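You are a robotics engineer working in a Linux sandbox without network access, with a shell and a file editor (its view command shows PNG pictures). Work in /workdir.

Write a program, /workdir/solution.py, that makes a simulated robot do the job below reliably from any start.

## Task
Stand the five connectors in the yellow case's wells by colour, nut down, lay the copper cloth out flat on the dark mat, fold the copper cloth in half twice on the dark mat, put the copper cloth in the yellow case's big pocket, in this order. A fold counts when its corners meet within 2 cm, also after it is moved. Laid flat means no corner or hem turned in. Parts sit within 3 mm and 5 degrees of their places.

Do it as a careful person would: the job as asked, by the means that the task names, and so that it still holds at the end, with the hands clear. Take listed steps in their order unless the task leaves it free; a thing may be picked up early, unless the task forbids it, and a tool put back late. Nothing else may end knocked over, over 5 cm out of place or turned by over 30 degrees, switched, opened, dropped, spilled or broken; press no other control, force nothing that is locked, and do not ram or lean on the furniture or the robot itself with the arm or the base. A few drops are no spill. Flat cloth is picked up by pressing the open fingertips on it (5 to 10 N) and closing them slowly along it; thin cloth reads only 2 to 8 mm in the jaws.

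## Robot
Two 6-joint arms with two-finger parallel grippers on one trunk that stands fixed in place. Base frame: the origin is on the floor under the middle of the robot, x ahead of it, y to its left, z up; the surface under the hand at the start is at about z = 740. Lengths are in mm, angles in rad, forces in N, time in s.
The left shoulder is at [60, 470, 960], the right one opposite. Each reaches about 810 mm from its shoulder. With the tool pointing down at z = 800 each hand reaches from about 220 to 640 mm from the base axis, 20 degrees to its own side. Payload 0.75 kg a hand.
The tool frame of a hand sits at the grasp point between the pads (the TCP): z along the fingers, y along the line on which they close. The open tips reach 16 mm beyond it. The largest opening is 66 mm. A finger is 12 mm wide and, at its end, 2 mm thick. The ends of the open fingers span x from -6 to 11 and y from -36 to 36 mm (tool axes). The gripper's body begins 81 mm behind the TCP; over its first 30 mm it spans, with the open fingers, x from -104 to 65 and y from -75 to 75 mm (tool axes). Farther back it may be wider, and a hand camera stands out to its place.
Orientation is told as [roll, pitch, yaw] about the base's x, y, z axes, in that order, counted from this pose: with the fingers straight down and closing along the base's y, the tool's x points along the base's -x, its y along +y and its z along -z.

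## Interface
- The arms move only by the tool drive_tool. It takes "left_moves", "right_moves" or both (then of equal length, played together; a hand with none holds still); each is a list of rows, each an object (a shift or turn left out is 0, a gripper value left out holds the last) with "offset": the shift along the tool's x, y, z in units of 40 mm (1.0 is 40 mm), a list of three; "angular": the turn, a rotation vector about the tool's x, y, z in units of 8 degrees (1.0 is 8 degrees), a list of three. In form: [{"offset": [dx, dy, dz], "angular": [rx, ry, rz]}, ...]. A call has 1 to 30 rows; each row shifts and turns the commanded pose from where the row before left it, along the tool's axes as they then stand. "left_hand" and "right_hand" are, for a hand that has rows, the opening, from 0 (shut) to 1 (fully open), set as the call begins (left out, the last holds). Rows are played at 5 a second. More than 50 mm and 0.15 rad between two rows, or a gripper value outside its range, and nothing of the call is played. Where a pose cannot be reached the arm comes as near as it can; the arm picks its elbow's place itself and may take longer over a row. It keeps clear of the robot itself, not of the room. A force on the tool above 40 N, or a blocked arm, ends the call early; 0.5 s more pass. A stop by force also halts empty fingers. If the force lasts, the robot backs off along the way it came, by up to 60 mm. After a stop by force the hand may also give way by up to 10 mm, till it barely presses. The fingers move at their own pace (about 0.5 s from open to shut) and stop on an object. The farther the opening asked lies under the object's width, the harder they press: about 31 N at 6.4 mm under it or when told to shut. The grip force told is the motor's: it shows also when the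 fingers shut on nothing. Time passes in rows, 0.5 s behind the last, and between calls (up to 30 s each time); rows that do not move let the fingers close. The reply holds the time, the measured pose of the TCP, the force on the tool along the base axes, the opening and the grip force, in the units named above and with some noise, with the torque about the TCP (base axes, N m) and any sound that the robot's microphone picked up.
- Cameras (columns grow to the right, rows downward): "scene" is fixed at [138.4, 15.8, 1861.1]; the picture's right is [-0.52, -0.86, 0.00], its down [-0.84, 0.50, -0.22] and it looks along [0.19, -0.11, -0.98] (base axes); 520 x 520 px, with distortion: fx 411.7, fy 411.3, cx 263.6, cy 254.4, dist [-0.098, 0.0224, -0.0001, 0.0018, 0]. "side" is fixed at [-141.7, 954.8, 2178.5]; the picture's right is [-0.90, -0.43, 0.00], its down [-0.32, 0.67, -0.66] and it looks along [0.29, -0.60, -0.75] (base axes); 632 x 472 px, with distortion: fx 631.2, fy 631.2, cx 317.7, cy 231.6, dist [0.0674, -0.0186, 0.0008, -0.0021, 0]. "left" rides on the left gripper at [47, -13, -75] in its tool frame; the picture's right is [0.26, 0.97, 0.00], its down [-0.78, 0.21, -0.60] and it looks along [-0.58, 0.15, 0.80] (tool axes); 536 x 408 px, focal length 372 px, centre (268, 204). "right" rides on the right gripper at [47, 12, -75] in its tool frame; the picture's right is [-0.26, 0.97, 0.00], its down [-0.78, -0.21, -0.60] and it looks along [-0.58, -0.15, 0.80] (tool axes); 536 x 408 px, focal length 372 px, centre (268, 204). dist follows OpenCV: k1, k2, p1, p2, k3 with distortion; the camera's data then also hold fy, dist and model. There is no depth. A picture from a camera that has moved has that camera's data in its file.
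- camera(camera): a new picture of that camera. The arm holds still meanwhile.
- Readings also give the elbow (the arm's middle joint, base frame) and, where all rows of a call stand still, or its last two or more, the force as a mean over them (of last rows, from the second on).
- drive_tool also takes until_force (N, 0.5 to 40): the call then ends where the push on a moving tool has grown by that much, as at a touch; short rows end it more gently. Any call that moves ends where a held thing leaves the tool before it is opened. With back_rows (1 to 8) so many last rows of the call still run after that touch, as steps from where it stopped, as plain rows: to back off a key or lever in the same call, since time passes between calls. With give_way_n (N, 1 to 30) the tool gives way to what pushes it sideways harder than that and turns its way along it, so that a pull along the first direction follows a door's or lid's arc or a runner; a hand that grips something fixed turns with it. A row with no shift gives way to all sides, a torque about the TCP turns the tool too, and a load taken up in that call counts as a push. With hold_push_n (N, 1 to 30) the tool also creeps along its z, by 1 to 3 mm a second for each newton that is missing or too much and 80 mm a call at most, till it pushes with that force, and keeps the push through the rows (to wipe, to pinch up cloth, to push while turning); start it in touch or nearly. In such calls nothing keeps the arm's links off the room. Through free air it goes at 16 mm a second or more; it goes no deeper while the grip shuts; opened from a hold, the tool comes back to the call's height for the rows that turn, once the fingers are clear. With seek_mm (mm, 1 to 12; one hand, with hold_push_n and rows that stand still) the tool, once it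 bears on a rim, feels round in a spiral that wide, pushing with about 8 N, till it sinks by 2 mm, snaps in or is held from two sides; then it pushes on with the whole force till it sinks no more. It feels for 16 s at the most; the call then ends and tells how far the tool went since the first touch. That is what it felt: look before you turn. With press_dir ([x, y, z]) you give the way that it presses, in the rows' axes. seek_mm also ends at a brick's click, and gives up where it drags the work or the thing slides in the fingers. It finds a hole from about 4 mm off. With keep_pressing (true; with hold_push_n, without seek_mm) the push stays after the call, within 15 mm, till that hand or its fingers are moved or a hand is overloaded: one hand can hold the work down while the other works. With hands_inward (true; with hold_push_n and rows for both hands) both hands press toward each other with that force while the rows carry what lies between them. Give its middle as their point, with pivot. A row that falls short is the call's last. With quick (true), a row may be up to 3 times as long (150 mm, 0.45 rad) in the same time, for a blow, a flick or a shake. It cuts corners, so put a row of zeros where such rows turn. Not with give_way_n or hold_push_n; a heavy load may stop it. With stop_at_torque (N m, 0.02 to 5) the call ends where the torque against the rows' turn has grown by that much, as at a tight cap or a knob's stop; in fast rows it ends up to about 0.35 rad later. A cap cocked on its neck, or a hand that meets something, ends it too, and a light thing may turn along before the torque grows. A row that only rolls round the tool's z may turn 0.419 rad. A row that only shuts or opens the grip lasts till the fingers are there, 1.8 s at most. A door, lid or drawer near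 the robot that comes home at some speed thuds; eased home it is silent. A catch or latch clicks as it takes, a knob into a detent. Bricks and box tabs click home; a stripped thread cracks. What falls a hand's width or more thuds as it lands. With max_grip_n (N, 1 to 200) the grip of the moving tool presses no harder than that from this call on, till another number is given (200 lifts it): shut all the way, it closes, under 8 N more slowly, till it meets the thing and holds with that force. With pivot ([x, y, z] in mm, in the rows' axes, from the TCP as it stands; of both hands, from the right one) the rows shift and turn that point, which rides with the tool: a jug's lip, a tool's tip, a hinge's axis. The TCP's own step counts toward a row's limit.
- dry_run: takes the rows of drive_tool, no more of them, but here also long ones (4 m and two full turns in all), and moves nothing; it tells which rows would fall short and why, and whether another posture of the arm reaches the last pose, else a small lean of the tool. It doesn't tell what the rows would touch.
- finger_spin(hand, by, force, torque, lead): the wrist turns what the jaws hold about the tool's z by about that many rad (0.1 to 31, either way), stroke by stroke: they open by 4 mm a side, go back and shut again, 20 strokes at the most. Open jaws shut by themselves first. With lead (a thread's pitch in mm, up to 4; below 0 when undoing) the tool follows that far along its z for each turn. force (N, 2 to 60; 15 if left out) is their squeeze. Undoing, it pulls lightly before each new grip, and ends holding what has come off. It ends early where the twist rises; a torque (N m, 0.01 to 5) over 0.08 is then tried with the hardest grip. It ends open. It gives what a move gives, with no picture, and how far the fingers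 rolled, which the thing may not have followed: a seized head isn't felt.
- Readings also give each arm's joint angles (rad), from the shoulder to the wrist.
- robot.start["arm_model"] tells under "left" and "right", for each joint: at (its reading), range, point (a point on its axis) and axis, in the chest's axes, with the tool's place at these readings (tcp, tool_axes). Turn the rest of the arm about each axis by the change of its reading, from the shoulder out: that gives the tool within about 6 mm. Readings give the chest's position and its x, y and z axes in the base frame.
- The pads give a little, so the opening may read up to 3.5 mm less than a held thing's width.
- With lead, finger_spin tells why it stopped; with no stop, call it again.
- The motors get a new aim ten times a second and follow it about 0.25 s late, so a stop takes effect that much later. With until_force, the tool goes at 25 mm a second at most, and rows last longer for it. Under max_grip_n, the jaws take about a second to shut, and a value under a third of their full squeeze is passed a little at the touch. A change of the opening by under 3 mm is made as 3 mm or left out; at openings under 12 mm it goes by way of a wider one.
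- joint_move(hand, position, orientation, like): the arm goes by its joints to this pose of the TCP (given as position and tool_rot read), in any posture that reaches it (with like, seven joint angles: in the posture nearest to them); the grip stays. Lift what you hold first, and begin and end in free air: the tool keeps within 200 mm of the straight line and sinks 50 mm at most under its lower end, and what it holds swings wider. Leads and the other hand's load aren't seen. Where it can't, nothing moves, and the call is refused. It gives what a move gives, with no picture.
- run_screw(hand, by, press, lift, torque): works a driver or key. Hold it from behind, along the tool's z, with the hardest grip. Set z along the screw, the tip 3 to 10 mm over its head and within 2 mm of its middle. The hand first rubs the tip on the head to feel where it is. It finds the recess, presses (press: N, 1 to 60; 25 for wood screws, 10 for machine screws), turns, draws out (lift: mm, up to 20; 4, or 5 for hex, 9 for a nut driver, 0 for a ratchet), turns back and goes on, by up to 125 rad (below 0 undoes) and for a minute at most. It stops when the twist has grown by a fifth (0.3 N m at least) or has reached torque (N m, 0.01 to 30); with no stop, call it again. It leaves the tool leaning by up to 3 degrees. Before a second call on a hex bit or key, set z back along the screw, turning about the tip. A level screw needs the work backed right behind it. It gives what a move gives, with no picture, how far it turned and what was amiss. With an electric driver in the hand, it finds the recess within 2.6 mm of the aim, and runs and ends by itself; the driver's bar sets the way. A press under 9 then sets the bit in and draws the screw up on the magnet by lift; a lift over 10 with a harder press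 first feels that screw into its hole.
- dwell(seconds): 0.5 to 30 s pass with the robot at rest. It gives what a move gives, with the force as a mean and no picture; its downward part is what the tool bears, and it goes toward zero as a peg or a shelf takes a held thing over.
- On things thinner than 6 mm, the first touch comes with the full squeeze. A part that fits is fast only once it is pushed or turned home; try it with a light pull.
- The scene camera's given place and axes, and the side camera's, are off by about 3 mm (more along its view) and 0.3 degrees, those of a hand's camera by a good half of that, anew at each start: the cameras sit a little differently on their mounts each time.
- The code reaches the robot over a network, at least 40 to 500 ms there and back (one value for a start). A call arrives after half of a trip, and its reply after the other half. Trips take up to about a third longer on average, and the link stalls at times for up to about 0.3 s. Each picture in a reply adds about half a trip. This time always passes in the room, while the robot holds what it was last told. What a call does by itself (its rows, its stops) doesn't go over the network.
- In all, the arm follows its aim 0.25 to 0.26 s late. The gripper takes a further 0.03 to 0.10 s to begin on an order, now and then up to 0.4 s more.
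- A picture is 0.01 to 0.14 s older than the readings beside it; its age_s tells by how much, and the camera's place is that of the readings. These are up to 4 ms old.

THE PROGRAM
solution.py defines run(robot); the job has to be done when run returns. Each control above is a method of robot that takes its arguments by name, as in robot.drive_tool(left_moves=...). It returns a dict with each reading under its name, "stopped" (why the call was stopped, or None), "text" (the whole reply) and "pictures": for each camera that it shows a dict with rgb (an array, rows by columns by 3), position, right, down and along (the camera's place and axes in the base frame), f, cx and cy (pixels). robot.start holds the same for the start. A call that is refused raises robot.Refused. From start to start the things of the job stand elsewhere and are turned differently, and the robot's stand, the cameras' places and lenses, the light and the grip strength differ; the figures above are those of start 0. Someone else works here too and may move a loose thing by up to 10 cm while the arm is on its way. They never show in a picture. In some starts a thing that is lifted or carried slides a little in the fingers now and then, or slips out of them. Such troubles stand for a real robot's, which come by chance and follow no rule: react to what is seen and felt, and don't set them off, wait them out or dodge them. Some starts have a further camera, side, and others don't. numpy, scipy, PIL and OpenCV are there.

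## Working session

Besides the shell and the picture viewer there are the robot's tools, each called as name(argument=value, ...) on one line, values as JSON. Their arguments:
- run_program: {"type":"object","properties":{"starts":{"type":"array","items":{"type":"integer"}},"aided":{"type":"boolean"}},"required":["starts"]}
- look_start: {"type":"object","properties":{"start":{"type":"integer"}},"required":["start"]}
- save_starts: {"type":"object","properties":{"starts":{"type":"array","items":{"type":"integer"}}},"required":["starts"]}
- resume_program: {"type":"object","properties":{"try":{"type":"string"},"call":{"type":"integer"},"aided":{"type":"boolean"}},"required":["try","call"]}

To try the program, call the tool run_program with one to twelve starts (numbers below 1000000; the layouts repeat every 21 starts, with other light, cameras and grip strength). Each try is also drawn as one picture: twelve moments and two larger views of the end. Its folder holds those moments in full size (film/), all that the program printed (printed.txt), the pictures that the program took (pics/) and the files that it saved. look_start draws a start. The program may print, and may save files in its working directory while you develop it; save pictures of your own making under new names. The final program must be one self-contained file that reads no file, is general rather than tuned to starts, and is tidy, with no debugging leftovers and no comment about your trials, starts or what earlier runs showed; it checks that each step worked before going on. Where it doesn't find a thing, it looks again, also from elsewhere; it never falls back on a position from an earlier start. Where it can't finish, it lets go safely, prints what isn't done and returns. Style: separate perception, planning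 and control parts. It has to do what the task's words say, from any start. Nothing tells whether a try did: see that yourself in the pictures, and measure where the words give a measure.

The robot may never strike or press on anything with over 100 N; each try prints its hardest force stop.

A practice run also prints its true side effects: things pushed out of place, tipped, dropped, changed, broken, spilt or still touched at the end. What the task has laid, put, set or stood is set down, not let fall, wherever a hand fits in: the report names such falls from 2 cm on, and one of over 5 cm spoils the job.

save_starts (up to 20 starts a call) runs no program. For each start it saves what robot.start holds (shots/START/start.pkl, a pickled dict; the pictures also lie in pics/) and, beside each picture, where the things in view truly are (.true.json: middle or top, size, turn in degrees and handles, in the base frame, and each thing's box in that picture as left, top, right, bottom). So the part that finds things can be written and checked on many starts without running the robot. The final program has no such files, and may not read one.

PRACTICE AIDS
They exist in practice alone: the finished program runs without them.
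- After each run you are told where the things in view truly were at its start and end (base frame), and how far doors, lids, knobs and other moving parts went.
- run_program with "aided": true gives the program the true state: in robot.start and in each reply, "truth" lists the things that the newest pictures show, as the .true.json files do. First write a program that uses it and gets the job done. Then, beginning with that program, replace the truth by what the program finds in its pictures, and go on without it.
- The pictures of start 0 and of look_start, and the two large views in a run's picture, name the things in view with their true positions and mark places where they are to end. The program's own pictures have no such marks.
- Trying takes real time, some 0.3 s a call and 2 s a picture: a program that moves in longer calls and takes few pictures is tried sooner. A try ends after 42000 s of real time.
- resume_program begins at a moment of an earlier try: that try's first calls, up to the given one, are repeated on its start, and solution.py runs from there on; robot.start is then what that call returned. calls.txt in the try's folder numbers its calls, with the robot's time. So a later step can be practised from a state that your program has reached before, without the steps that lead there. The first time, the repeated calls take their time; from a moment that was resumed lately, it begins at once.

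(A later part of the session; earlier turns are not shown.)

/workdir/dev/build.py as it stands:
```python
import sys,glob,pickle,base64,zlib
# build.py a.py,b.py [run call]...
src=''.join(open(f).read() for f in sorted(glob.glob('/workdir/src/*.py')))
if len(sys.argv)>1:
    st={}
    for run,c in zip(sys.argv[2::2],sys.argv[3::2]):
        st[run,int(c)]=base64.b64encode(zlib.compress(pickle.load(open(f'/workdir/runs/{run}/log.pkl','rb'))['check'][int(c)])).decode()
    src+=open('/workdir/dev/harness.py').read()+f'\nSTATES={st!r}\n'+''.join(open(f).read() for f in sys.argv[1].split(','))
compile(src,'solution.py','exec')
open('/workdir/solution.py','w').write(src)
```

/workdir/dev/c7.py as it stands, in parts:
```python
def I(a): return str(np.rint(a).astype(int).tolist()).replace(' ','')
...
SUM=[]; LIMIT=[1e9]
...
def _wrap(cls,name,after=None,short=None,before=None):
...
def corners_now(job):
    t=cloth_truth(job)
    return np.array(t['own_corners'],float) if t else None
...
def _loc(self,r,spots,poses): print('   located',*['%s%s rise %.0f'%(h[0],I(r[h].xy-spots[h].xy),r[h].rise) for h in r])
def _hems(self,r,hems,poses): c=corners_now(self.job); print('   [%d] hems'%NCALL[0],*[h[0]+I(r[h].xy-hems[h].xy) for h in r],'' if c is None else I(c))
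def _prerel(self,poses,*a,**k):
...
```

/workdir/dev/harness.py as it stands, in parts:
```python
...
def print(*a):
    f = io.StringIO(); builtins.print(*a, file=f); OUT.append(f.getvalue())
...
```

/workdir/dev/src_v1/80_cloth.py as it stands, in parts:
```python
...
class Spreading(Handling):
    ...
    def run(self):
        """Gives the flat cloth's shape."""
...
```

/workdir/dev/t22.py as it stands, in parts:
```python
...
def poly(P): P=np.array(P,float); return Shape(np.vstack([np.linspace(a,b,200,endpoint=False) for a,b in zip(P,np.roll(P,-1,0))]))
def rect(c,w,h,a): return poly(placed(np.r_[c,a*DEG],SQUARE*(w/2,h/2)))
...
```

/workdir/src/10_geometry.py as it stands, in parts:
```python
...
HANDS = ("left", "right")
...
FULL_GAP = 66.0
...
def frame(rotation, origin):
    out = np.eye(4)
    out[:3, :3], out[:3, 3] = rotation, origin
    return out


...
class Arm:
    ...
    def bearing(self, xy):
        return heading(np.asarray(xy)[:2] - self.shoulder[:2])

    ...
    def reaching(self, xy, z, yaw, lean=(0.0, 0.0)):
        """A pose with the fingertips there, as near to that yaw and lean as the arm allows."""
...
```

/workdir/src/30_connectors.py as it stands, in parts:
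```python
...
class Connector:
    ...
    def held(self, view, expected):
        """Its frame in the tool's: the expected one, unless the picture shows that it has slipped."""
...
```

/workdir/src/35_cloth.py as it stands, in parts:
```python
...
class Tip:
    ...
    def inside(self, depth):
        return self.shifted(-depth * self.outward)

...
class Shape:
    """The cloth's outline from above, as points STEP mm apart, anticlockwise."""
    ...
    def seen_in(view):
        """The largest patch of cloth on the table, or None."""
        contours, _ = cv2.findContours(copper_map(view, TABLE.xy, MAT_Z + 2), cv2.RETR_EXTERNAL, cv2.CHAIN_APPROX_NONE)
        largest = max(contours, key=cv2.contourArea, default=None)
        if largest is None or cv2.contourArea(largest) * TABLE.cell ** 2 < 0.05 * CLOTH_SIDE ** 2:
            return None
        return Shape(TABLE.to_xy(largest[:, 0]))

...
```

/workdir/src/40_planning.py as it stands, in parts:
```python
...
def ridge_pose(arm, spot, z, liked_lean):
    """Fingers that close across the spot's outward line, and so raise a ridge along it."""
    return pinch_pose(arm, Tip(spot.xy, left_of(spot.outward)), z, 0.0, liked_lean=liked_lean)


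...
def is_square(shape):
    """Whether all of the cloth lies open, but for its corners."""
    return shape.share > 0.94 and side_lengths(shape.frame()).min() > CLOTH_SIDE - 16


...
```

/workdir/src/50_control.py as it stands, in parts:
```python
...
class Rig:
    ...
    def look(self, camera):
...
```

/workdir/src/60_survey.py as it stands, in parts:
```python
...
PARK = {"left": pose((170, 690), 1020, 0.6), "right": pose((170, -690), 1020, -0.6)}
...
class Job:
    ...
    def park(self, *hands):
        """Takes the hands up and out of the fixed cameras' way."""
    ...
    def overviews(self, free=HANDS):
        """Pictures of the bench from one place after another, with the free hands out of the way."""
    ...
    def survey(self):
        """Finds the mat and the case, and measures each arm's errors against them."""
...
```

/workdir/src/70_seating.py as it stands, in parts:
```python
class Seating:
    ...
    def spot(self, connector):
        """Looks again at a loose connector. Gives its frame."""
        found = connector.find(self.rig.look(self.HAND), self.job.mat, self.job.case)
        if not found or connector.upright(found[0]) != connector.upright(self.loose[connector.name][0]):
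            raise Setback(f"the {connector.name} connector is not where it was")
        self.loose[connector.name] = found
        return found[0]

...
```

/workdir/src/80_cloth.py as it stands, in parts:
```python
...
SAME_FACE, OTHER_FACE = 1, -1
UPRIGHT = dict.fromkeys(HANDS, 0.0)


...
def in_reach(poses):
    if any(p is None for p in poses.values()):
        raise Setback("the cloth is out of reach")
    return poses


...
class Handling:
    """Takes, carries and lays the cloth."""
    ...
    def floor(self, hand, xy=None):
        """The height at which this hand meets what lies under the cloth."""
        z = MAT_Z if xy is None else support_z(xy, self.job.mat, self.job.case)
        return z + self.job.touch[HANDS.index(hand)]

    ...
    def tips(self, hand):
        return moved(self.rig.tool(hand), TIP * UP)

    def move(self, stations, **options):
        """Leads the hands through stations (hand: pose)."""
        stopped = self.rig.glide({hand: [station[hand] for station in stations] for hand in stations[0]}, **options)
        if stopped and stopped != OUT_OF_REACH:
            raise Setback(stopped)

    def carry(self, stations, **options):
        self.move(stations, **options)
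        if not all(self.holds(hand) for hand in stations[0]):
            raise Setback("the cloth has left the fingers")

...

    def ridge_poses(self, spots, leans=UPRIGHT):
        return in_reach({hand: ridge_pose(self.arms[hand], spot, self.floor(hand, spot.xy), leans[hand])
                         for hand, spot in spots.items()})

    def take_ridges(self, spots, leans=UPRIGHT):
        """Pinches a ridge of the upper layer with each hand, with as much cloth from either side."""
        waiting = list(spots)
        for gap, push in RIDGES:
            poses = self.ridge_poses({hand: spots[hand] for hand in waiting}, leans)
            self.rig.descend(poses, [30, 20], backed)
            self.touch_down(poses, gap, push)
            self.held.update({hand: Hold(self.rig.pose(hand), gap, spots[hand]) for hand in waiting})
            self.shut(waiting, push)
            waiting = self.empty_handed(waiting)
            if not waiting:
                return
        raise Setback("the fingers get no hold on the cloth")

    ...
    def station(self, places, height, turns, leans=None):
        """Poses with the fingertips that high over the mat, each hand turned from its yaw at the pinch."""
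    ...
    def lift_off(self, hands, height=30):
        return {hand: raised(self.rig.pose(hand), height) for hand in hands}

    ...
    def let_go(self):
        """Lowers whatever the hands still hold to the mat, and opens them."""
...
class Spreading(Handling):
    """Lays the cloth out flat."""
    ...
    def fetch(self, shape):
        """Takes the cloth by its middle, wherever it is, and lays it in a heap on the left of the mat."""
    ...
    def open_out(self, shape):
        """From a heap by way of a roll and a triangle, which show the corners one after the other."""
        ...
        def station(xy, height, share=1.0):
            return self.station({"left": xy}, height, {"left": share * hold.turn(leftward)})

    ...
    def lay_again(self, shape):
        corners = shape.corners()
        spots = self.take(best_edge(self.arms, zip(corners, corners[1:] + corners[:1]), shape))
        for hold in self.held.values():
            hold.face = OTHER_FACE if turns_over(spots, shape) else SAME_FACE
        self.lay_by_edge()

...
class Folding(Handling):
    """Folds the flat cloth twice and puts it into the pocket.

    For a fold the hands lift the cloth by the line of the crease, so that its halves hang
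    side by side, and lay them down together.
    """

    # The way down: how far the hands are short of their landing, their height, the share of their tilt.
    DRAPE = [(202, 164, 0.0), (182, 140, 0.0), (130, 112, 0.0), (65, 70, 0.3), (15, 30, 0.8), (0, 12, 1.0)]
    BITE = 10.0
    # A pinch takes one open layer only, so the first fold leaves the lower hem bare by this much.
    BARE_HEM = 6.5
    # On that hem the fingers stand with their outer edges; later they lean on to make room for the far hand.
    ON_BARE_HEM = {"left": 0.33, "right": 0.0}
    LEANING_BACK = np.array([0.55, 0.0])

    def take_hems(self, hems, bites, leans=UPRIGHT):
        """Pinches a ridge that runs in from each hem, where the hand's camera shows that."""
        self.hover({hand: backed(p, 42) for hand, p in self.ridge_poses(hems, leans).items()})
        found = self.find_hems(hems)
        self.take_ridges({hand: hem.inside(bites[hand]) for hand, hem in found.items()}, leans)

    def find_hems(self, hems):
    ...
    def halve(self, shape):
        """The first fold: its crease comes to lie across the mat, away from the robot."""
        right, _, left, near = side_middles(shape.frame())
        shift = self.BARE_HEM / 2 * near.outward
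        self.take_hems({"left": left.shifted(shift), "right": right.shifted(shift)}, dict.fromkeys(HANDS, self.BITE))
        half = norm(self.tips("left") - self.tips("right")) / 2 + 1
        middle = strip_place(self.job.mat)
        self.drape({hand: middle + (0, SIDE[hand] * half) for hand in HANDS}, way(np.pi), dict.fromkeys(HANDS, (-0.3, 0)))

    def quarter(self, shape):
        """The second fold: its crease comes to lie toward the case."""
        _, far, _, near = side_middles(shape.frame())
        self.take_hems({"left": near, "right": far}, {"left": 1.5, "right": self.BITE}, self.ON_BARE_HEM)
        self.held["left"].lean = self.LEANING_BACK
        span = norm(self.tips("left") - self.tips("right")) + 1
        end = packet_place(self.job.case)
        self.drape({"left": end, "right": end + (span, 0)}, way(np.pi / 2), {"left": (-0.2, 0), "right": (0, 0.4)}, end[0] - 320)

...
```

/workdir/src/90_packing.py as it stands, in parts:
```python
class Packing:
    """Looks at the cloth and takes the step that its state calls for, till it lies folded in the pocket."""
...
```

```bash
cd /workdir; python3 - <<'E'
p='/workdir/src/80_cloth.py'; s=open(p).read()
def rep(a,b):
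    global s
    assert s.count(a)==1,(s.count(a),a); s=s.replace(a,b)
rep('''    def ridge_poses(self, spots, leans=UPRIGHT):
        return in_reach({hand: ridge_pose(self.arms[hand], spot, self.floor(hand, spot.xy), leans[hand])
''','''    def ridge_poses(self, spots, lean=0.0):
        return in_reach({hand: ridge_pose(self.arms[hand], spot, self.floor(hand, spot.xy), lean)
''')
rep('def take_ridges(self, spots, leans=UPRIGHT):','def take_ridges(self, spots, lean=0.0):')
rep('for hand in waiting}, leans)','for hand in waiting}, lean)')
rep('UPRIGHT = dict.fromkeys(HANDS, 0.0)\n','')
rep('''    def take_hems(self, hems, bites, leans=UPRIGHT):''','''    def take_hems(self, hems, bite=10.0, lean=0.0):''')
rep('self.ridge_poses(hems, leans)','self.ridge_poses(hems, lean)')
rep('hem.inside(bites[hand]) for hand, hem in found.items()}, leans)','hem.inside(bite) for hand, hem in found.items()}, lean)')
rep(', dict.fromkeys(HANDS, self.BITE))',')')
rep('    BITE = 10.0\n','')
rep('''    ON_BARE_HEM = {"left": 0.33, "right": 0.0}
    LEANING_BACK = np.array([0.55, 0.0])''','''    ON_BARE_HEM = 0.42
    LEANING_BACK = np.array([0.58, 0.0])''')
rep('''        self.take_hems({"left": near, "right": far}, {"left": 1.5, "right": self.BITE}, self.ON_BARE_HEM)
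        self.held["left"].lean = self.LEANING_BACK
''','''        self.take_hems({"left": near}, 0.5, self.ON_BARE_HEM)
        self.held["left"].lean = self.LEANING_BACK
        self.move([self.station({"left": self.tips("left")[:2]}, 6, {"left": 0.0}, {"left": self.LEANING_BACK})], pace=12)
        self.take_hems({"right": far})
''')
open(p,'w').write(s)
p='/workdir/dev/c7.py'; s=open(p).read()
rep('def _hems(self,r,hems,poses)','def _hems(self,r,hems)')
open(p,'w').write(s)
E
cd dev; cat >> t37.py <<'E'
    def opening():
        y=mat[1]/2+40; sh=iter([poly([(345,-15),(420,80),(345,400),(270,80)]),poly([(545,y-228),(545,y+228),(319,y)])])
        def shape(): j.park(*(h for h in HANDS if h not in S.held)); return next(sh)
        S.shape=shape; S.open_out(rect((450,280),160,160,10))
    for name,f in (('L',lambda:S.lay_again(sq)),('O',opening)):
        j.rig.P=dict(PARK); j.rig.log=[]; j.rig.q={}; F.held={}; S.held={}
        try: f()
        except Setback as e: print('SETBACK',e)
        L=j.rig.log
        if L: print(mat,a,name,'room',min(l[0] for l in L),'bad',sum(l[1] for l in L),'jump',max(l[2] for l in L),'posts',min(l[3] for l in L))
        if name+'%d%d'%mat in sys.argv[1:]:
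            for l in L: print('    ',str(l).replace(' ',''))
E
python3 t37.py O48020 | grep -v ' [WGHB] room'
```

```text
(430, -30) 0 F1 room (52, (5, 5)) bad 0 jump 21 posts 74
(430, -30) 0 F2 room (17, (5, 7)) bad 0 jump 40 posts 43
(430, -30) 0 L room (59, (5, 5)) bad 0 jump 26 posts 66
(430, -30) 0 O room (130, (7, 5)) bad 0 jump 40 posts 46
(480, -80) 3 F1 room (52, (5, 5)) bad 0 jump 23 posts 74
(480, -80) 3 F2 room (36, (5, 7)) bad 0 jump 41 posts 43
(480, -80) 3 L room (65, (5, 5)) bad 0 jump 26 posts 62
(480, -80) 3 O room (130, (7, 5)) bad 0 jump 40 posts 46
(480, 20) -3 F1 room (52, (5, 5)) bad 0 jump 22 posts 66
(480, 20) -3 F2 room (6, (5, 9)) bad 0 jump 39 posts 43
(480, 20) -3 L room (62, (5, 5)) bad 0 jump 26 posts 62
(480, 20) -3 O room (130, (7, 5)) bad 0 jump 40 posts 46
     ((805,(3,2)),0,18,206,{'l':([408,243,126],[-36,1,1])})
     ((806,(3,2)),0,2,128,{'l':([408,243,48],[-36,1,1])})
     ((776,(3,2)),0,1,128,{'l':([379,203,48],[-36,1,1])})
     ((773,(3,2)),0,0,120,{'l':([390,195,40],[-36,1,1])})
     ((773,(3,2)),0,0,108,{'l':([390,195,28],[-36,1,1])})
     ((777,(3,2)),0,0,98,{'l':([391,195,18],[-36,1,1])})
     ((780,(3,2)),0,0,90,{'l':([391,195,10],[-36,1,1])})
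     ((783,(3,2)),0,0,81,{'l':([391,195,1],[-36,1,1])})
     ((785,(3,2)),0,0,76,{'l':([391,195,-4],[-36,1,1])})
     ((789,(3,2)),0,0,76,{'l':([404,213,-3],[-36,1,1])})
     ((797,(3,2)),0,1,80,{'l':([404,213,27],[-36,1,1])})
     ((798,(3,2)),0,5,134,{'l':([450,280,248],[-21,0,0])})
     ((773,(3,2)),0,11,356,{'l':([375,180,473],[-7,13,-12])})
     ((571,(0,2)),0,6,441,{'l':([355,-75,468],[0,25,-47])})
     ((565,(3,2)),0,2,380,{'l':([355,-55,388],[0,18,-31])})
     ((573,(3,2)),0,5,328,{'l':([355,95,248],[0,0,0])})
     ((665,(3,2)),0,11,138,{'l':([355,300,58],[0,0,0])})
     ((874,(3,2)),0,2,108,{'l':([355,385,28],[0,0,0])})
     ((192,(3,2)),0,40,153,{'r':([332,43,126],[-1,0,1])})
     ((172,(3,2)),0,2,126,{'r':([332,44,46],[-1,0,1])})
     ((178,(3,2)),0,3,126,{'r':([331,-6,46],[-1,0,1])})
     ((221,(3,2)),0,0,118,{'r':([345,-6,38],[-1,0,1])})
     ((220,(3,2)),0,0,106,{'r':([345,-6,26],[-1,0,1])})
     ((220,(3,2)),0,0,96,{'r':([345,-6,16],[-1,0,1])})
     ((220,(3,2)),0,0,88,{'r':([345,-5,8],[-1,0,1])})
     ((220,(3,2)),0,0,79,{'r':([345,-5,-1],[-1,0,1])})
     ((221,(3,2)),0,0,74,{'r':([345,-5,-6],[-1,0,1])})
     ((199,(3,2)),0,1,74,{'r':([345,17,-5],[-1,0,1])})
     ((199,(3,2)),0,1,79,{'l':([355,385,58],[0,0,0]),'r':([345,17,25],[-1,0,1])})
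     ((192,(3,2)),0,3,123,{'l':([340,323,168],[0,0,0]),'r':([340,-43,166],[0,0,0])})
     ((192,(3,2)),0,3,218,{'l':([295,243,288],[0,0,0]),'r':([295,-123,286],[0,0,0])})
     ((192,(3,2)),0,2,194,{'l':([310,233,213],[0,0,0]),'r':([310,-133,211],[0,0,0])})
     ((200,(3,2)),0,5,107,{'l':([500,233,48],[0,0,-17]),'r':([500,-133,46],[0,0,17])})
     ((270,(3,2)),0,2,65,{'l':([545,233,24],[0,0,-29]),'r':([545,-133,22],[0,0,29])})
     ((316,(3,2)),0,1,58,{'r':([545,-133,25],[0,0,34])})
     ((327,(3,2)),0,0,51,{'r':([545,-133,18],[0,0,34])})
     ((327,(3,2)),0,0,46,{'r':([545,-133,13],[0,0,34])})
     ((330,(3,2)),0,1,50,{'r':([545,-155,46],[0,0,34])})
     ((350,(3,2)),0,0,83,{'r':([545,-155,76],[0,0,34])})
     ((355,(3,2)),0,1,118,{'r':([545,-164,146],[0,0,34])})
     ((436,(3,2)),0,18,120,{'r':([170,-690,260],[-34,0,0])})
     ((178,(3,5)),0,39,139,{'r':([378,36,126],[90,4,4])})
     ((142,(3,5)),0,2,126,{'r':([378,36,46],[90,1,0])})
     ((147,(3,5)),0,3,126,{'r':([328,36,46],[90,1,0])})
     ((171,(7,5)),0,1,118,{'r':([329,50,38],[90,1,0])})
     ((168,(7,5)),0,0,106,{'r':([329,50,26],[90,1,0])})
     ((166,(7,5)),0,0,96,{'r':([329,50,16],[90,1,0])})
     ((165,(7,5)),0,0,88,{'r':([330,50,8],[90,1,0])})
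     ((164,(7,5)),0,0,79,{'r':([330,50,-1],[90,1,0])})
     ((164,(7,5)),0,0,74,{'r':([330,50,-6],[90,1,0])})
     ((148,(7,5)),0,1,74,{'r':([352,50,-6],[90,1,0])})
     ((148,(7,5)),0,0,71,{'l':([545,233,54],[0,0,-29]),'r':([352,50,24],[90,1,0])})
     ((139,(7,5)),0,6,115,{'l':([526,207,175],[23,3,-16]),'r':([430,-25,160],[112,7,5])})
     ((141,(7,5)),0,6,234,{'l':([507,181,298],[45,6,-4]),'r':([507,-101,295],[135,13,11])})
     ((168,(7,5)),0,4,308,{'l':([607,181,343],[45,29,-15]),'r':([607,-101,340],[135,36,24])})
     ((168,(7,5)),0,3,283,{'l':([547,181,268],[45,9,-5]),'r':([547,-101,265],[135,16,12])})
     ((130,(7,5)),0,5,218,{'l':([457,181,213],[45,0,0]),'r':([457,-101,210],[135,0,0])})
     ((130,(7,5)),0,6,203,{'l':([347,181,213],[45,0,0]),'r':([347,-101,210],[135,0,0])})
     ((130,(7,5)),0,4,217,{'l':([317,181,343],[45,0,0]),'r':([317,-101,340],[135,0,0])})
     ((142,(7,5)),0,10,313,{'l':([677,181,338],[45,42,-20]),'r':([677,-101,335],[135,49,29])})
     ((198,(7,5)),0,1,287,{'l':([642,181,283],[45,29,-15]),'r':([642,-101,280],[135,36,23])})
     ((165,(7,5)),0,4,277,{'l':([542,181,260],[45,7,-4]),'r':([542,-101,257],[135,15,11])})
     ((130,(7,5)),0,7,193,{'l':([437,181,188],[45,0,0]),'r':([437,-101,185],[135,0,0])})
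     ((134,(7,5)),0,8,117,{'l':([339,181,78],[45,8,-8]),'r':([339,-101,75],[135,8,8])})
     ((166,(7,5)),0,9,78,{'l':([311,181,32],[45,14,-14]),'r':([311,-101,29],[135,18,18])})
     ((187,(7,5)),0,1,78,{'l':([307,181,27],[45,12,-12]),'r':([307,-101,24],[135,16,16])})
     ((187,(7,5)),0,0,71,{'l':([307,181,20],[45,12,-12]),'r':([307,-101,17],[135,16,16])})
     ((187,(7,5)),0,0,66,{'l':([307,181,15],[45,12,-12]),'r':([307,-101,12],[135,16,16])})
     ((190,(7,5)),0,1,70,{'l':([299,189,53],[45,12,-12]),'r':([296,-112,49],[135,16,16])})
     ((207,(7,5)),0,1,97,{'l':([299,189,83],[45,12,-12]),'r':([296,-112,79],[135,16,16])})
(430, 20) 0 F1 room (52, (5, 5)) bad 0 jump 22 posts 74
(430, 20) 0 F2 room (12, (5, 7)) bad 0 jump 41 posts 43
(430, 20) 0 L room (62, (5, 5)) bad 0 jump 27 posts 58
(430, 20) 0 O room (130, (7, 5)) bad 0 jump 40 posts 46
(480, -30) 0 F1 room (52, (5, 5)) bad 0 jump 21 posts 74
(480, -30) 0 F2 room (13, (5, 9)) bad 0 jump 40 posts 43
(480, -30) 0 L room (62, (5, 5)) bad 0 jump 25 posts 64
(480, -30) 0 O room (130, (7, 5)) bad 0 jump 40 posts 46
(430, -80) 0 F1 room (52, (5, 5)) bad 0 jump 23 posts 74
(430, -80) 0 F2 room (36, (5, 7)) bad 0 jump 41 posts 43
(430, -80) 0 L room (64, (5, 5)) bad 0 jump 27 posts 57
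(430, -80) 0 O room (129, (7, 5)) bad 0 jump 40 posts 46
```

```bash
cd /workdir; sed -i 's/LEANING_BACK = np.array(\[0.58, 0.0\])/LEANING_BACK = np.array([0.62, 0.0])/' src/80_cloth.py; cd dev; cat > e42.py <<'E'
exec_closeups=None
def closeups(self,shape):
    last=[s for s in ['x']+SUM if s[0] in 'DSLBFWGx'][-1]
    if last[0] not in 'FW' or SUM[-3]=='!' or not .2<shape.share<.6: return
    F=shape.frame()
    spots={'left':F[3],'right':F[0]} if last=='F1' else {'left':F[3]} if last=='F2' else {'right':F[3]}
    try:
        self.move([{h:self.arms[h].reaching(xy+(8,0),815,self.arms[h].bearing(xy)) for h,xy in spots.items()}],pace=45,rest=1,gaps=dict.fromkeys(spots,FULL_GAP))
        for h in spots: self.rig.look(h)
        print('   [%d] closeup'%NCALL[0])
    except Setback as e: print('closeup',e)
    self.job.park(*spots)
_wrap(Handling,'shape',closeups)
def _predrape(self,ends,trailing,*a,**k):
    if trailing[1]>.5:
        self.carry([self.lift_off(ends,28)],pace=16,rest=1); self.rig.look('left'); c=corners_now(self.job); print('   [%d] lifted'%NCALL[0],'' if c is None else I(c))
_wrap(Folding,'drape',before=_predrape)
_next=Packing.next_step
def next_step(self,shape):
    if self.last(self.spreading.iron) and is_square(shape): return self.folding.halve
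    return _next(self,shape)
Packing.next_step=next_step
def experiment(job):
    LIMIT[0]=620
    rng=np.random.default_rng(zlib.crc32(str([job.rig.readings[h+'_wrist_force'] for h in HANDS]).encode()))
    Folding.BARE_HEM=rng.choice([5.5,8]); Folding.ON_BARE_HEM=rng.choice([.33,.51]); Spreading.PRESSING_ROWS=int(rng.choice([6,29])); Handling.LAY_HEIGHT=rng.choice([17.,27.])
    SUM.append('d%.1f l%.2f p%d h%d:'%(Folding.BARE_HEM,Folding.ON_BARE_HEM,Spreading.PRESSING_ROWS,Handling.LAY_HEIGHT))
    try:
        job.survey(); print('mat',job.mat,'case',job.case)
        while True:
            P=Packing(job); SUM.append('END%d t%d|'%(P.run(),job.rig.readings['clock']))
            if job.rig.readings['clock']>480: break
            try: P.spreading.fetch(Shape.seen_in(next(job.overviews())))
            except Setback: P.spreading.let_go()
    except TimeUp: SUM.append('TIME')
    finally: builtins.print(*SUM,'t%d'%job.rig.readings['clock'])
E
sed -i '/^exec_closeups/d' e42.py; python3 build.py c7.py,e42.py; cat lint.py | head -30; python3 lint.py
```

```text
import ast,sys,builtins,glob,re
src=''.join(open(f).read() for f in sorted(glob.glob('/workdir/src/*.py')))
import symtable
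top=symtable.symtable(src,'s','exec')
glob_names={s.get_name() for s in top.get_symbols() if s.is_assigned() or s.is_imported() or s.is_namespace()}
def walk(t):
    for s in t.get_symbols():
        if s.is_global() and s.is_referenced() and s.get_name() not in glob_names and not hasattr(builtins,s.get_name()): print('undefined',s.get_name(),'in',t.get_name())
        if t.get_type()=='function' and s.is_local() and s.is_assigned() and not s.is_referenced() and s.get_name()!='_' and not s.is_free() and not any(s.get_name() in [x.get_name() for x in c.get_symbols()] for c in t.get_children()): print('unused local',s.get_name(),t.get_name())
    for c in t.get_children(): walk(c)
walk(top)
tree=ast.parse(src)
names=[n.name for n in ast.walk(tree) if isinstance(n,(ast.FunctionDef,ast.ClassDef))]+[t.id for n in ast.walk(tree) if isinstance(n,ast.Assign) for tt in n.targets for t in ast.walk(tt) if isinstance(t,ast.Name) and t.id.isupper()]
for n in sorted(set(names)):
    if len(re.findall(r'\b'+n+r'\b',src))<2 and not n.startswith('__') and n!='run': print('unused',n)
attrs={n.attr for n in ast.walk(tree) if isinstance(n,ast.Attribute) and isinstance(n.value,(ast.Name,ast.Attribute)) and (getattr(n.value,'id',None) or getattr(n.value,'attr',None)) in('self','rig','job','arm','view','shape','connector','spreading','folding','tip')}
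defined=set(names)|{n.attr for n in ast.walk(tree) if isinstance(n,ast.Attribute) and isinstance(n.ctx,ast.Store)}
print('attrs?',attrs-defined)
print('long lines',sum(len(l)>120 for l in src.split('\n')),'of',src.count('\n'))
unused local a set_tone
unused local b set_tone
unused local along box
unused local pixels best_camera_turn
unused local normals best_camera_turn
unused local ring silhouette
unused local well find
unused local stations __init__
unused local box corners
unused local middles side_middles
unused local pivot holding_poses
unused local chest __init__
unused local height descend
unused local bearing put_in
unused local inward locate
unused local shift let_go
unused local turns let_go
unused local height let_go
unused local corner open_out
unused local half lay_triangle
unused local middle lay_triangle
unused local middle lay_by_edge
unused local shift over
unused local half halve
unused local middle halve
attrs? set()
long lines 17 of 2251
```

run_program(starts=[48,49,50,51,52,53,54,55,56,57,58,59], aided=true)

```text
start 48: the program ran to its end; ended at 638 s after 308 calls; force stops 0; side effects: none; picture: runs/057_start48/film.png
truly, at the start (base frame, mm): red attenuator middle [363.0, -630.0, 768.0], turned 31.0 degrees; orange attenuator middle [332.0, -526.0, 768.0], turned -166.0 degrees; blue attenuator middle [253.0, -270.0, 768.0], turned -111.0 degrees; white finned load middle [235.0, -417.0, 769.0], turned 37.0 degrees; green stub aerial middle [257.0, -331.0, 780.0], turned -91.0 degrees; copper cloth middle [365.0, 285.0, 761.0], its own corners [[471.0, 327.0, 760.0], [373.0, 289.0, 741.0], [246.0, 245.0, 741.0], [435.0, 310.0, 766.0]], 21% lying open; dark mat top [430.0, -30.0, 742.0], turned -90.0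 degrees; yellow case's big pocket top [465.0, -375.0, 744.0], turned -90.0 degrees; yellow case middle [435.0, -375.0, 757.0], turned -90.0 degrees
truly, at the end (base frame, mm): red attenuator middle [363.0, -630.0, 768.0], turned 31.0 degrees; orange attenuator middle [332.0, -526.0, 768.0], turned -166.0 degrees; blue attenuator middle [253.0, -270.0, 768.0], turned -111.0 degrees; white finned load middle [235.0, -417.0, 769.0], turned 37.0 degrees; green stub aerial middle [257.0, -331.0, 780.0], turned -91.0 degrees; copper cloth middle [432.0, -27.0, 754.0], its own corners [[334.0, 32.0, 758.0], [385.0, 53.0, 743.0], [408.0, -14.0, 743.0], [329.0, 13.0, 752.0]], 29% lying open; dark mat top [430.0, -30.0, 742.0], turned -90.0 degrees; yellow case's big pocket top [465.0, -375.0, 744.0], turned -90.0 degrees
d8.0 l0.51 p29 h27: 21 O D 36 S 37 L 45 O D 52 S 53 L 99 A L 100 B 91 F1 50 (21) F2 28 (88) TIME t638

start 49: the program ran to its end; ended at 638 s after 328 calls; force stops 0; side effects: shield cloth is still touched; picture: runs/057_start49/film.png
truly, at the start (base frame, mm): red attenuator middle [284.0, -481.0, 768.0], turned 99.0 degrees; orange attenuator middle [291.0, -554.0, 768.0], turned 72.0 degrees; blue attenuator middle [291.0, -317.0, 768.0], turned 33.0 degrees; white finned load middle [342.0, -613.0, 769.0], turned 69.0 degrees; green stub aerial middle [286.0, -374.0, 780.0], turned -111.0 degrees; copper cloth middle [446.0, 298.0, 762.0], its own corners [[521.0, 363.0, 744.0], [442.0, 302.0, 741.0], [377.0, 201.0, 741.0], [519.0, 336.0, 742.0]], 19% lying open; dark mat top [480.0, -80.0, 742.0], turned -90.0 degrees; yellow case's big pocket top [515.0, -425.0, 744.0], turned -90.0 degrees; yellow case middle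 [485.0, -425.0, 757.0], turned -90.0 degrees
truly, at the end (base frame, mm): red attenuator middle [284.0, -481.0, 768.0], turned 99.0 degrees; orange attenuator middle [291.0, -554.0, 768.0], turned 72.0 degrees; blue attenuator middle [291.0, -317.0, 768.0], turned 33.0 degrees; white finned load middle [342.0, -613.0, 769.0], turned 69.0 degrees; green stub aerial middle [286.0, -374.0, 780.0], turned -111.0 degrees; copper cloth middle [516.0, -8.0, 755.0], its own corners [[427.0, -63.0, 759.0], [481.0, -154.0, 753.0], [528.0, -69.0, 743.0], [561.0, 84.0, 767.0]], 28% lying open; dark mat top [480.0, -80.0, 742.0], turned -90.0 degrees; yellow case's big pocket top [515.0, -425.0, 744.0], turned -90.0 degrees; yellow case middle [485.0, -425.0, 757.0], turned -90.0 degrees; leaflet middle [838.0, -221.0, 873.0], turned -89.0 degrees
d5.5 l0.51 p29 h27: 19 O D 53 S 44 L 46 O D 33 S 50 L 96 B 94 F1 51 (19) G 21 O D 42 S 30 TIME t638

start 50: the program ran to its end; ended at 628 s after 334 calls; force stops 0; side effects: shield cloth is still touched; picture: runs/057_start50/film.png
truly, at the start (base frame, mm): red attenuator middle [316.0, -553.0, 768.0], turned 145.0 degrees; orange attenuator middle [228.0, -382.0, 768.0], turned -102.0 degrees; blue attenuator middle [251.0, -270.0, 768.0], turned -72.0 degrees; white finned load middle [248.0, -507.0, 769.0], turned -63.0 degrees; green stub aerial middle [252.0, -315.0, 780.0], turned -121.0 degrees; copper cloth middle [384.0, 288.0, 761.0], its own corners [[430.0, 375.0, 753.0], [382.0, 299.0, 741.0], [318.0, 186.0, 741.0], [440.0, 306.0, 748.0]], 20% lying open; dark mat top [430.0, -30.0, 742.0], turned -90.0 degrees; yellow case's big pocket top [465.0, -375.0, 744.0], turned -90.0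 degrees; yellow case middle [435.0, -375.0, 757.0], turned -90.0 degrees
truly, at the end (base frame, mm): red attenuator middle [316.0, -553.0, 768.0], turned 145.0 degrees; orange attenuator middle [228.0, -382.0, 768.0], turned -102.0 degrees; blue attenuator middle [251.0, -270.0, 768.0], turned -72.0 degrees; white finned load middle [248.0, -507.0, 769.0], turned -63.0 degrees; green stub aerial middle [252.0, -315.0, 780.0], turned -121.0 degrees; copper cloth middle [394.0, 38.0, 762.0], its own corners [[354.0, 51.0, 745.0], [372.0, 61.0, 743.0], [351.0, 102.0, 743.0], [347.0, 76.0, 743.0]], 17% lying open; dark mat top [430.0, -30.0, 742.0], turned -90.0 degrees; yellow case's big pocket top [465.0, -375.0, 744.0], turned -90.0 degrees; yellow case middle [435.0, -375.0, 757.0], turned -90.0 degrees; leaflet middle [770.0, -148.0, 873.0], turned -103.0 degrees
d8.0 l0.51 p29 h17: 20 O D 37 S 38 L 67 A L ! 23 O D 39 S 45 L 98 B 94 F1 50 (15) F2 28 (76) G 17 O TIME t628

start 51: the program ran to its end; ended at 644 s after 356 calls; force stops 0; side effects: shield cloth is still touched; picture: runs/057_start51/film.png
truly, at the start (base frame, mm): red attenuator middle [290.0, -597.0, 768.0], turned -3.0 degrees; orange attenuator middle [230.0, -367.0, 768.0], turned 110.0 degrees; blue attenuator middle [242.0, -275.0, 768.0], turned -104.0 degrees; white finned load middle [339.0, -549.0, 769.0], turned -81.0 degrees; green stub aerial middle [232.0, -323.0, 780.0], turned -105.0 degrees; copper cloth middle [467.0, 310.0, 759.0], its own corners [[514.0, 401.0, 744.0], [465.0, 325.0, 741.0], [407.0, 205.0, 741.0], [538.0, 373.0, 741.0]], 23% lying open; dark mat top [430.0, -30.0, 742.0], turned -90.0 degrees; yellow case's big pocket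 top [465.0, -375.0, 744.0], turned -90.0 degrees; yellow case middle [435.0, -375.0, 757.0], turned -90.0 degrees
truly, at the end (base frame, mm): red attenuator middle [290.0, -597.0, 768.0], turned -3.0 degrees; orange attenuator middle [230.0, -367.0, 768.0], turned 110.0 degrees; blue attenuator middle [242.0, -275.0, 768.0], turned -104.0 degrees; white finned load middle [339.0, -549.0, 769.0], turned -81.0 degrees; green stub aerial middle [232.0, -323.0, 780.0], turned -105.0 degrees; copper cloth middle [467.0, 56.0, 753.0], its own corners [[519.0, 82.0, 750.0], [386.0, 196.0, 751.0], [317.0, 5.0, 744.0], [563.0, -67.0, 762.0]], 54% lying open; dark mat top [430.0, -30.0, 742.0], turned -90.0 degrees; yellow case's big pocket top [465.0, -375.0, 744.0], turned -90.0 degrees; yellow case middle [435.0, -375.0, 757.0], turned -90.0 degrees; leaflet middle [789.0, -180.0, 873.0], turned -82.0 degrees; carton of tripod heads middle [850.0, 464.0, 787.0], turned -89.0 degrees
d5.5 l0.51 p6 h17: 23 O D 33 S 45 L 90 A L 94 A L 98 B 96 F1 50 (25) F2 28 (122) G 16 O D 33 S 55 TIME t643

start 52: the program ran to its end; ended at 628 s after 342 calls; force stops 0; side effects: shield cloth is still touched; picture: runs/057_start52/film.png
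truly, at the start (base frame, mm): red attenuator middle [260.0, -393.0, 768.0], turned -94.0 degrees; orange attenuator middle [312.0, -530.0, 768.0], turned 177.0 degrees; blue attenuator middle [239.0, -267.0, 768.0], turned -89.0 degrees; white finned load middle [295.0, -594.0, 769.0], turned 68.0 degrees; green stub aerial middle [258.0, -348.0, 780.0], turned -85.0 degrees; copper cloth middle [457.0, 287.0, 759.0], its own corners [[514.0, 366.0, 754.0], [463.0, 298.0, 741.0], [391.0, 175.0, 743.0], [511.0, 325.0, 747.0]], 21% lying open; dark mat top [430.0, -30.0, 742.0], turned -90.0 degrees; yellow case's big pocket top [465.0, -375.0, 744.0], turned -90.0 degrees; yellow case middle [435.0, -375.0, 757.0], turned -90.0 degrees
truly, at the end (base frame, mm): red attenuator middle [260.0, -393.0, 768.0], turned -94.0 degrees; orange attenuator middle [312.0, -530.0, 768.0], turned 177.0 degrees; blue attenuator middle [239.0, -267.0, 768.0], turned -89.0 degrees; white finned load middle [295.0, -594.0, 769.0], turned 68.0 degrees; green stub aerial middle [258.0, -348.0, 780.0], turned -85.0 degrees; copper cloth middle [485.0, 28.0, 750.0], its own corners [[530.0, 174.0, 766.0], [489.0, -57.0, 754.0], [550.0, -150.0, 767.0], [383.0, 18.0, 753.0]], 42% lying open; dark mat top [430.0, -30.0, 742.0], turned -90.0 degrees; yellow case's big pocket top [465.0, -375.0, 744.0], turned -90.0 degrees; yellow case middle [435.0, -375.0, 757.0], turned -90.0 degrees; carton of tripod heads middle [850.0, 464.0, 787.0], turned -89.0 degrees; leaflet middle [764.0, -210.0, 873.0], turned -89.0 degrees
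d5.5 l0.51 p29 h17: 21 O D 34 S 50 L 96 B 97 F1 49 (13) F2 28 (114) G 19 O D 46 S 42 ! 44 O D 31 S 44 TIME t627

start 53: the program ran to its end; ended at 622 s after 343 calls; force stops 0; side effects: shield cloth is still touched; picture: runs/057_start53/film.png
truly, at the start (base frame, mm): red attenuator middle [337.0, -535.0, 768.0], turned -47.0 degrees; orange attenuator middle [243.0, -434.0, 768.0], turned 10.0 degrees; blue attenuator middle [241.0, -276.0, 768.0], turned -82.0 degrees; white finned load middle [252.0, -500.0, 769.0], turned -94.0 degrees; green stub aerial middle [251.0, -335.0, 780.0], turned -102.0 degrees; copper cloth middle [482.0, 248.0, 759.0], its own corners [[527.0, 341.0, 746.0], [482.0, 265.0, 741.0], [417.0, 141.0, 743.0], [543.0, 295.0, 741.0]], 22% lying open; dark mat top [430.0, -30.0, 742.0], turned -90.0 degrees; yellow case's big pocket top [465.0, -375.0, 744.0], turned -90.0 degrees; yellow case middle [435.0, -375.0, 757.0], turned -90.0 degrees; leaflet middle [787.0, 0.0, 873.0], turned -86.0 degrees
truly, at the end (base frame, mm): red attenuator middle [337.0, -535.0, 768.0], turned -47.0 degrees; orange attenuator middle [243.0, -434.0, 768.0], turned 10.0 degrees; blue attenuator middle [241.0, -276.0, 768.0], turned -82.0 degrees; white finned load middle [252.0, -500.0, 769.0], turned -94.0 degrees; green stub aerial middle [251.0, -335.0, 780.0], turned -102.0 degrees; copper cloth middle [439.0, 16.0, 744.0], its own corners [[577.0, 163.0, 759.0], [273.0, 163.0, 752.0], [291.0, -154.0, 751.0], [583.0, -106.0, 755.0]], 97% lying open; dark mat top [430.0, -30.0, 742.0], turned -90.0 degrees; yellow case's big pocket top [465.0, -375.0, 744.0], turned -90.0 degrees; leaflet middle [787.0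, 0.0, 873.0], turned -86.0 degrees; yellow case middle [435.0, -375.0, 757.0], turned -90.0 degrees; carton of tripod heads middle [850.0, 464.0, 787.0], turned -89.0 degrees
d5.5 l0.33 p6 h27: 22 O D 44 S 41 L 94 B 98 F1 49 (9) F2 ! 27 (157) G 19 O D 30 ! 32 O D 46 S 47 L 99 A TIME t622

start 54: the program ran to its end; ended at 630 s after 325 calls; force stops 0; side effects: shield cloth is still touched; picture: runs/057_start54/film.png
truly, at the start (base frame, mm): red attenuator middle [469.0, -588.0, 768.0], turned -82.0 degrees; orange attenuator middle [304.0, -462.0, 768.0], turned -126.0 degrees; blue attenuator middle [280.0, -304.0, 768.0], turned -98.0 degrees; white finned load middle [301.0, -533.0, 769.0], turned 56.0 degrees; green stub aerial middle [291.0, -406.0, 780.0], turned -31.0 degrees; copper cloth middle [393.0, 267.0, 758.0], its own corners [[489.0, 307.0, 744.0], [394.0, 281.0, 741.0], [291.0, 200.0, 741.0], [454.0, 246.0, 741.0]], 21% lying open; dark mat top [480.0, -30.0, 742.0], turned -90.0 degrees; yellow case's big pocket top [515.0, -375.0, 744.0], turned -90.0 degrees; yellow case middle [485.0, -375.0, 757.0], turned -90.0 degrees
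truly, at the end (base frame, mm): red attenuator middle [469.0, -588.0, 768.0], turned -82.0 degrees; orange attenuator middle [304.0, -462.0, 768.0], turned -126.0 degrees; blue attenuator middle [280.0, -304.0, 768.0], turned -98.0 degrees; white finned load middle [301.0, -533.0, 769.0], turned 56.0 degrees; green stub aerial middle [291.0, -406.0, 780.0], turned -31.0 degrees; copper cloth middle [358.0, 60.0, 762.0], its own corners [[317.0, 34.0, 743.0], [342.0, 127.0, 743.0], [392.0, 46.0, 748.0], [376.0, 2.0, 745.0]], 24% lying open; dark mat top [480.0, -30.0, 742.0], turned -90.0 degrees; yellow case's big pocket top [515.0, -375.0, 744.0], turned -90.0 degrees; yellow case middle [485.0, -375.0, 757.0], turned -90.0 degrees
d8.0 l0.51 p6 h17: 21 O D 39 S 65 L 66 O D 48 S 51 L 98 B 95 F1 50 (9) G 22 O TIME t630

start 55: the program ran to its end; ended at 644 s after 369 calls; force stops 0; side effects: shield cloth is still touched; picture: runs/057_start55/film.png
truly, at the start (base frame, mm): red attenuator middle [382.0, -639.0, 768.0], turned 45.0 degrees; orange attenuator middle [238.0, -474.0, 768.0], turned -115.0 degrees; blue attenuator middle [255.0, -267.0, 768.0], turned -92.0 degrees; white finned load middle [406.0, -537.0, 769.0], turned 21.0 degrees; green stub aerial middle [242.0, -375.0, 780.0], turned -101.0 degrees; copper cloth middle [429.0, 324.0, 758.0], its own corners [[467.0, 413.0, 741.0], [422.0, 338.0, 741.0], [369.0, 225.0, 741.0], [512.0, 362.0, 742.0]], 22% lying open; dark mat top [430.0, -30.0, 742.0], turned -90.0 degrees; yellow case's big pocket top [465.0, -375.0, 744.0], turned -90.0 degrees; yellow case middle [435.0, -375.0, 757.0], turned -90.0 degrees
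truly, at the end (base frame, mm): red attenuator middle [382.0, -639.0, 768.0], turned 45.0 degrees; orange attenuator middle [238.0, -474.0, 768.0], turned -115.0 degrees; blue attenuator middle [255.0, -267.0, 768.0], turned -92.0 degrees; white finned load middle [406.0, -537.0, 769.0], turned 21.0 degrees; green stub aerial middle [242.0, -375.0, 780.0], turned -101.0 degrees; copper cloth middle [481.0, 34.0, 750.0], its own corners [[565.0, 203.0, 769.0], [414.0, 49.0, 746.0], [550.0, -172.0, 755.0], [339.0, 19.0, 743.0]], 46% lying open; dark mat top [430.0, -30.0, 742.0], turned -90.0 degrees; yellow case's big pocket top [465.0, -375.0, 744.0], turned -90.0 degrees; carton of tripod heads middle [850.0, 464.0, 787.0], turned -89.0 degrees; yellow case middle [435.0, -375.0, 757.0], turned -90.0 degrees; leaflet middle [782.0, -165.0, 873.0], turned -97.0 degrees
d8.0 l0.51 p6 h17: 22 O D 36 S 45 L 97 B 92 F1 50 (9) F2 30 (127) G 19 O D 54 S 41 L 38 O D 43 S 47 TIME t644

start 56: the program ran to its end; ended at 625 s after 337 calls; force stops 0; side effects: none; picture: runs/057_start56/film.png
truly, at the start (base frame, mm): red attenuator middle [244.0, -377.0, 768.0], turned -74.0 degrees; orange attenuator middle [248.0, -592.0, 768.0], turned -97.0 degrees; blue attenuator middle [243.0, -326.0, 768.0], turned -105.0 degrees; white finned load middle [352.0, -581.0, 769.0], turned -120.0 degrees; green stub aerial middle [245.0, -510.0, 780.0], turned 135.0 degrees; copper cloth middle [427.0, 292.0, 763.0], its own corners [[503.0, 345.0, 752.0], [426.0, 291.0, 741.0], [346.0, 194.0, 741.0], [490.0, 332.0, 756.0]], 19% lying open; dark mat top [430.0, -80.0, 742.0], turned -90.0 degrees; yellow case's big pocket top [465.0, -425.0, 744.0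], turned -90.0 degrees; yellow case middle [435.0, -425.0, 757.0], turned -90.0 degrees
truly, at the end (base frame, mm): red attenuator middle [244.0, -377.0, 768.0], turned -74.0 degrees; orange attenuator middle [248.0, -592.0, 768.0], turned -97.0 degrees; blue attenuator middle [243.0, -326.0, 768.0], turned -105.0 degrees; white finned load middle [352.0, -581.0, 769.0], turned -120.0 degrees; green stub aerial middle [245.0, -510.0, 780.0], turned 135.0 degrees; copper cloth middle [371.0, -46.0, 751.0], its own corners [[292.0, -74.0, 743.0], [287.0, 69.0, 748.0], [281.0, -203.0, 751.0], [544.0, -127.0, 773.0]], 46% lying open; dark mat top [430.0, -80.0, 742.0], turned -90.0 degrees; yellow case's big pocket top [465.0, -425.0, 744.0], turned -90.0 degrees; yellow case middle [435.0, -425.0, 757.0], turned -90.0 degrees
d5.5 l0.51 p29 h17: 19 O D 45 S 51 L 94 A L 98 B 95 F1 51 (14) F2 28 (102) G 19 O D 40 S 47 L 46 TIME t624

start 57: the program ran to its end; ended at 627 s after 313 calls; force stops 0; side effects: shield cloth is still touched; picture: runs/057_start57/film.png
truly, at the start (base frame, mm): red attenuator middle [328.0, -551.0, 768.0], turned 80.0 degrees; orange attenuator middle [241.0, -596.0, 768.0], turned 32.0 degrees; blue attenuator middle [259.0, -270.0, 768.0], turned 103.0 degrees; white finned load middle [235.0, -507.0, 769.0], turned -177.0 degrees; green stub aerial middle [228.0, -436.0, 780.0], turned -93.0 degrees; copper cloth middle [465.0, 301.0, 760.0], its own corners [[540.0, 359.0, 752.0], [464.0, 313.0, 741.0], [378.0, 220.0, 741.0], [533.0, 325.0, 741.0]], 19% lying open; dark mat top [430.0, -30.0, 742.0], turned -90.0 degrees; yellow case's big pocket top [465.0, -375.0, 744.0], turned -90.0 degrees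; yellow case middle [435.0, -375.0, 757.0], turned -90.0 degrees; leaflet middle [748.0, -94.0, 873.0], turned -90.0 degrees
truly, at the end (base frame, mm): red attenuator middle [328.0, -551.0, 768.0], turned 80.0 degrees; orange attenuator middle [241.0, -596.0, 768.0], turned 32.0 degrees; blue attenuator middle [259.0, -270.0, 768.0], turned 103.0 degrees; white finned load middle [235.0, -507.0, 769.0], turned -177.0 degrees; green stub aerial middle [228.0, -436.0, 780.0], turned -93.0 degrees; copper cloth middle [374.0, 21.0, 756.0], its own corners [[326.0, 12.0, 743.0], [343.0, 67.0, 752.0], [280.0, 45.0, 754.0], [403.0, 32.0, 743.0]], 14% lying open; dark mat top [430.0, -30.0, 742.0], turned -90.0 degrees; yellow case's big pocket top [465.0, -375.0, 744.0], turned -90.0 degrees; yellow case middle [435.0, -375.0, 757.0], turned -90.0 degrees; leaflet middle [748.0, -94.0, 873.0], turned -90.0 degrees
d8.0 l0.33 p6 h27: 19 O D 34 S 44 L 86 A L 85 A L 100 B 95 F1 49 (12) F2 28 (98) G 15 O TIME t626

start 58: the program ran to its end; ended at 646 s after 321 calls; force stops 0; side effects: shield cloth is still touched; picture: runs/057_start58/film.png
truly, at the start (base frame, mm): red attenuator middle [294.0, -475.0, 768.0], turned -116.0 degrees; orange attenuator middle [305.0, -538.0, 768.0], turned 105.0 degrees; blue attenuator middle [309.0, -394.0, 768.0], turned 92.0 degrees; white finned load middle [421.0, -603.0, 769.0], turned -90.0 degrees; green stub aerial middle [362.0, -641.0, 780.0], turned 141.0 degrees; copper cloth middle [434.0, 265.0, 760.0], its own corners [[520.0, 312.0, 750.0], [436.0, 271.0, 741.0], [339.0, 178.0, 741.0], [493.0, 280.0, 748.0]], 19% lying open; dark mat top [480.0, -80.0, 742.0], turned -90.0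 degrees; yellow case's big pocket top [515.0, -425.0, 744.0], turned -90.0 degrees; yellow case middle [485.0, -425.0, 757.0], turned -90.0 degrees
truly, at the end (base frame, mm): red attenuator middle [294.0, -475.0, 768.0], turned -116.0 degrees; orange attenuator middle [305.0, -538.0, 768.0], turned 105.0 degrees; blue attenuator middle [309.0, -394.0, 768.0], turned 92.0 degrees; white finned load middle [421.0, -603.0, 769.0], turned -90.0 degrees; green stub aerial middle [362.0, -641.0, 780.0], turned 141.0 degrees; copper cloth middle [475.0, 22.0, 748.0], its own corners [[421.0, 92.0, 762.0], [444.0, 220.0, 741.0], [343.0, -21.0, 748.0], [521.0, -170.0, 755.0]], 60% lying open; dark mat top [480.0, -80.0, 742.0], turned -90.0 degrees; yellow case's big pocket top [515.0, -425.0, 744.0], turned -90.0 degrees; yellow case middle [485.0, -425.0, 757.0], turned -90.0 degrees; leaflet middle [831.0, -145.0, 873.0], turned -87.0 degrees; carton of tripod heads middle [900.0, 414.0, 787.0], turned -89.0 degrees
d8.0 l0.51 p6 h17: 19 O D 43 S 55 L 92 A L 99 B 99 F1 52 (15) F2 28 (72) G 19 O D 36 S 61 TIME t645

start 59: the program ran to its end; ended at 623 s after 349 calls; force stops 0; side effects: shield cloth is still touched; picture: runs/057_start59/film.png
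truly, at the start (base frame, mm): red attenuator middle [238.0, -486.0, 768.0], turned 147.0 degrees; orange attenuator middle [244.0, -547.0, 768.0], turned 110.0 degrees; blue attenuator middle [258.0, -327.0, 768.0], turned -118.0 degrees; white finned load middle [318.0, -577.0, 769.0], turned -95.0 degrees; green stub aerial middle [233.0, -383.0, 780.0], turned -77.0 degrees; copper cloth middle [446.0, 259.0, 759.0], its own corners [[481.0, 358.0, 755.0], [448.0, 268.0, 741.0], [406.0, 142.0, 741.0], [494.0, 313.0, 741.0]], 19% lying open; dark mat top [430.0, -80.0, 742.0], turned -90.0 degrees; yellow case's big pocket top [465.0, -425.0, 744.0], turned -90.0 degrees; yellow case middle [435.0, -425.0, 757.0], turned -90.0 degrees
truly, at the end (base frame, mm): red attenuator middle [238.0, -486.0, 768.0], turned 147.0 degrees; orange attenuator middle [244.0, -547.0, 768.0], turned 110.0 degrees; blue attenuator middle [258.0, -327.0, 768.0], turned -118.0 degrees; white finned load middle [318.0, -577.0, 769.0], turned -95.0 degrees; green stub aerial middle [233.0, -383.0, 780.0], turned -77.0 degrees; copper cloth middle [481.0, 3.0, 756.0], its own corners [[421.0, 5.0, 755.0], [544.0, -201.0, 747.0], [336.0, -1.0, 743.0], [544.0, 189.0, 777.0]], 52% lying open; dark mat top [430.0, -80.0, 742.0], turned -90.0 degrees; yellow case's big pocket top [465.0, -425.0, 744.0], turned -90.0 degrees; carton of tripod heads middle [850.0, 414.0, 787.0], turned -89.0 degrees; leaflet middle [789.0, -127.0, 873.0], turned -92.0 degrees; yellow case middle [435.0, -425.0, 757.0], turned -90.0 degrees
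d8.0 l0.51 p29 h27: 19 O D 45 S 50 L 94 B 95 F1 50 (10) F2 33 (184) G 15 O D 28 S 40 ! 41 O D 57 S 53 TIME t623
```

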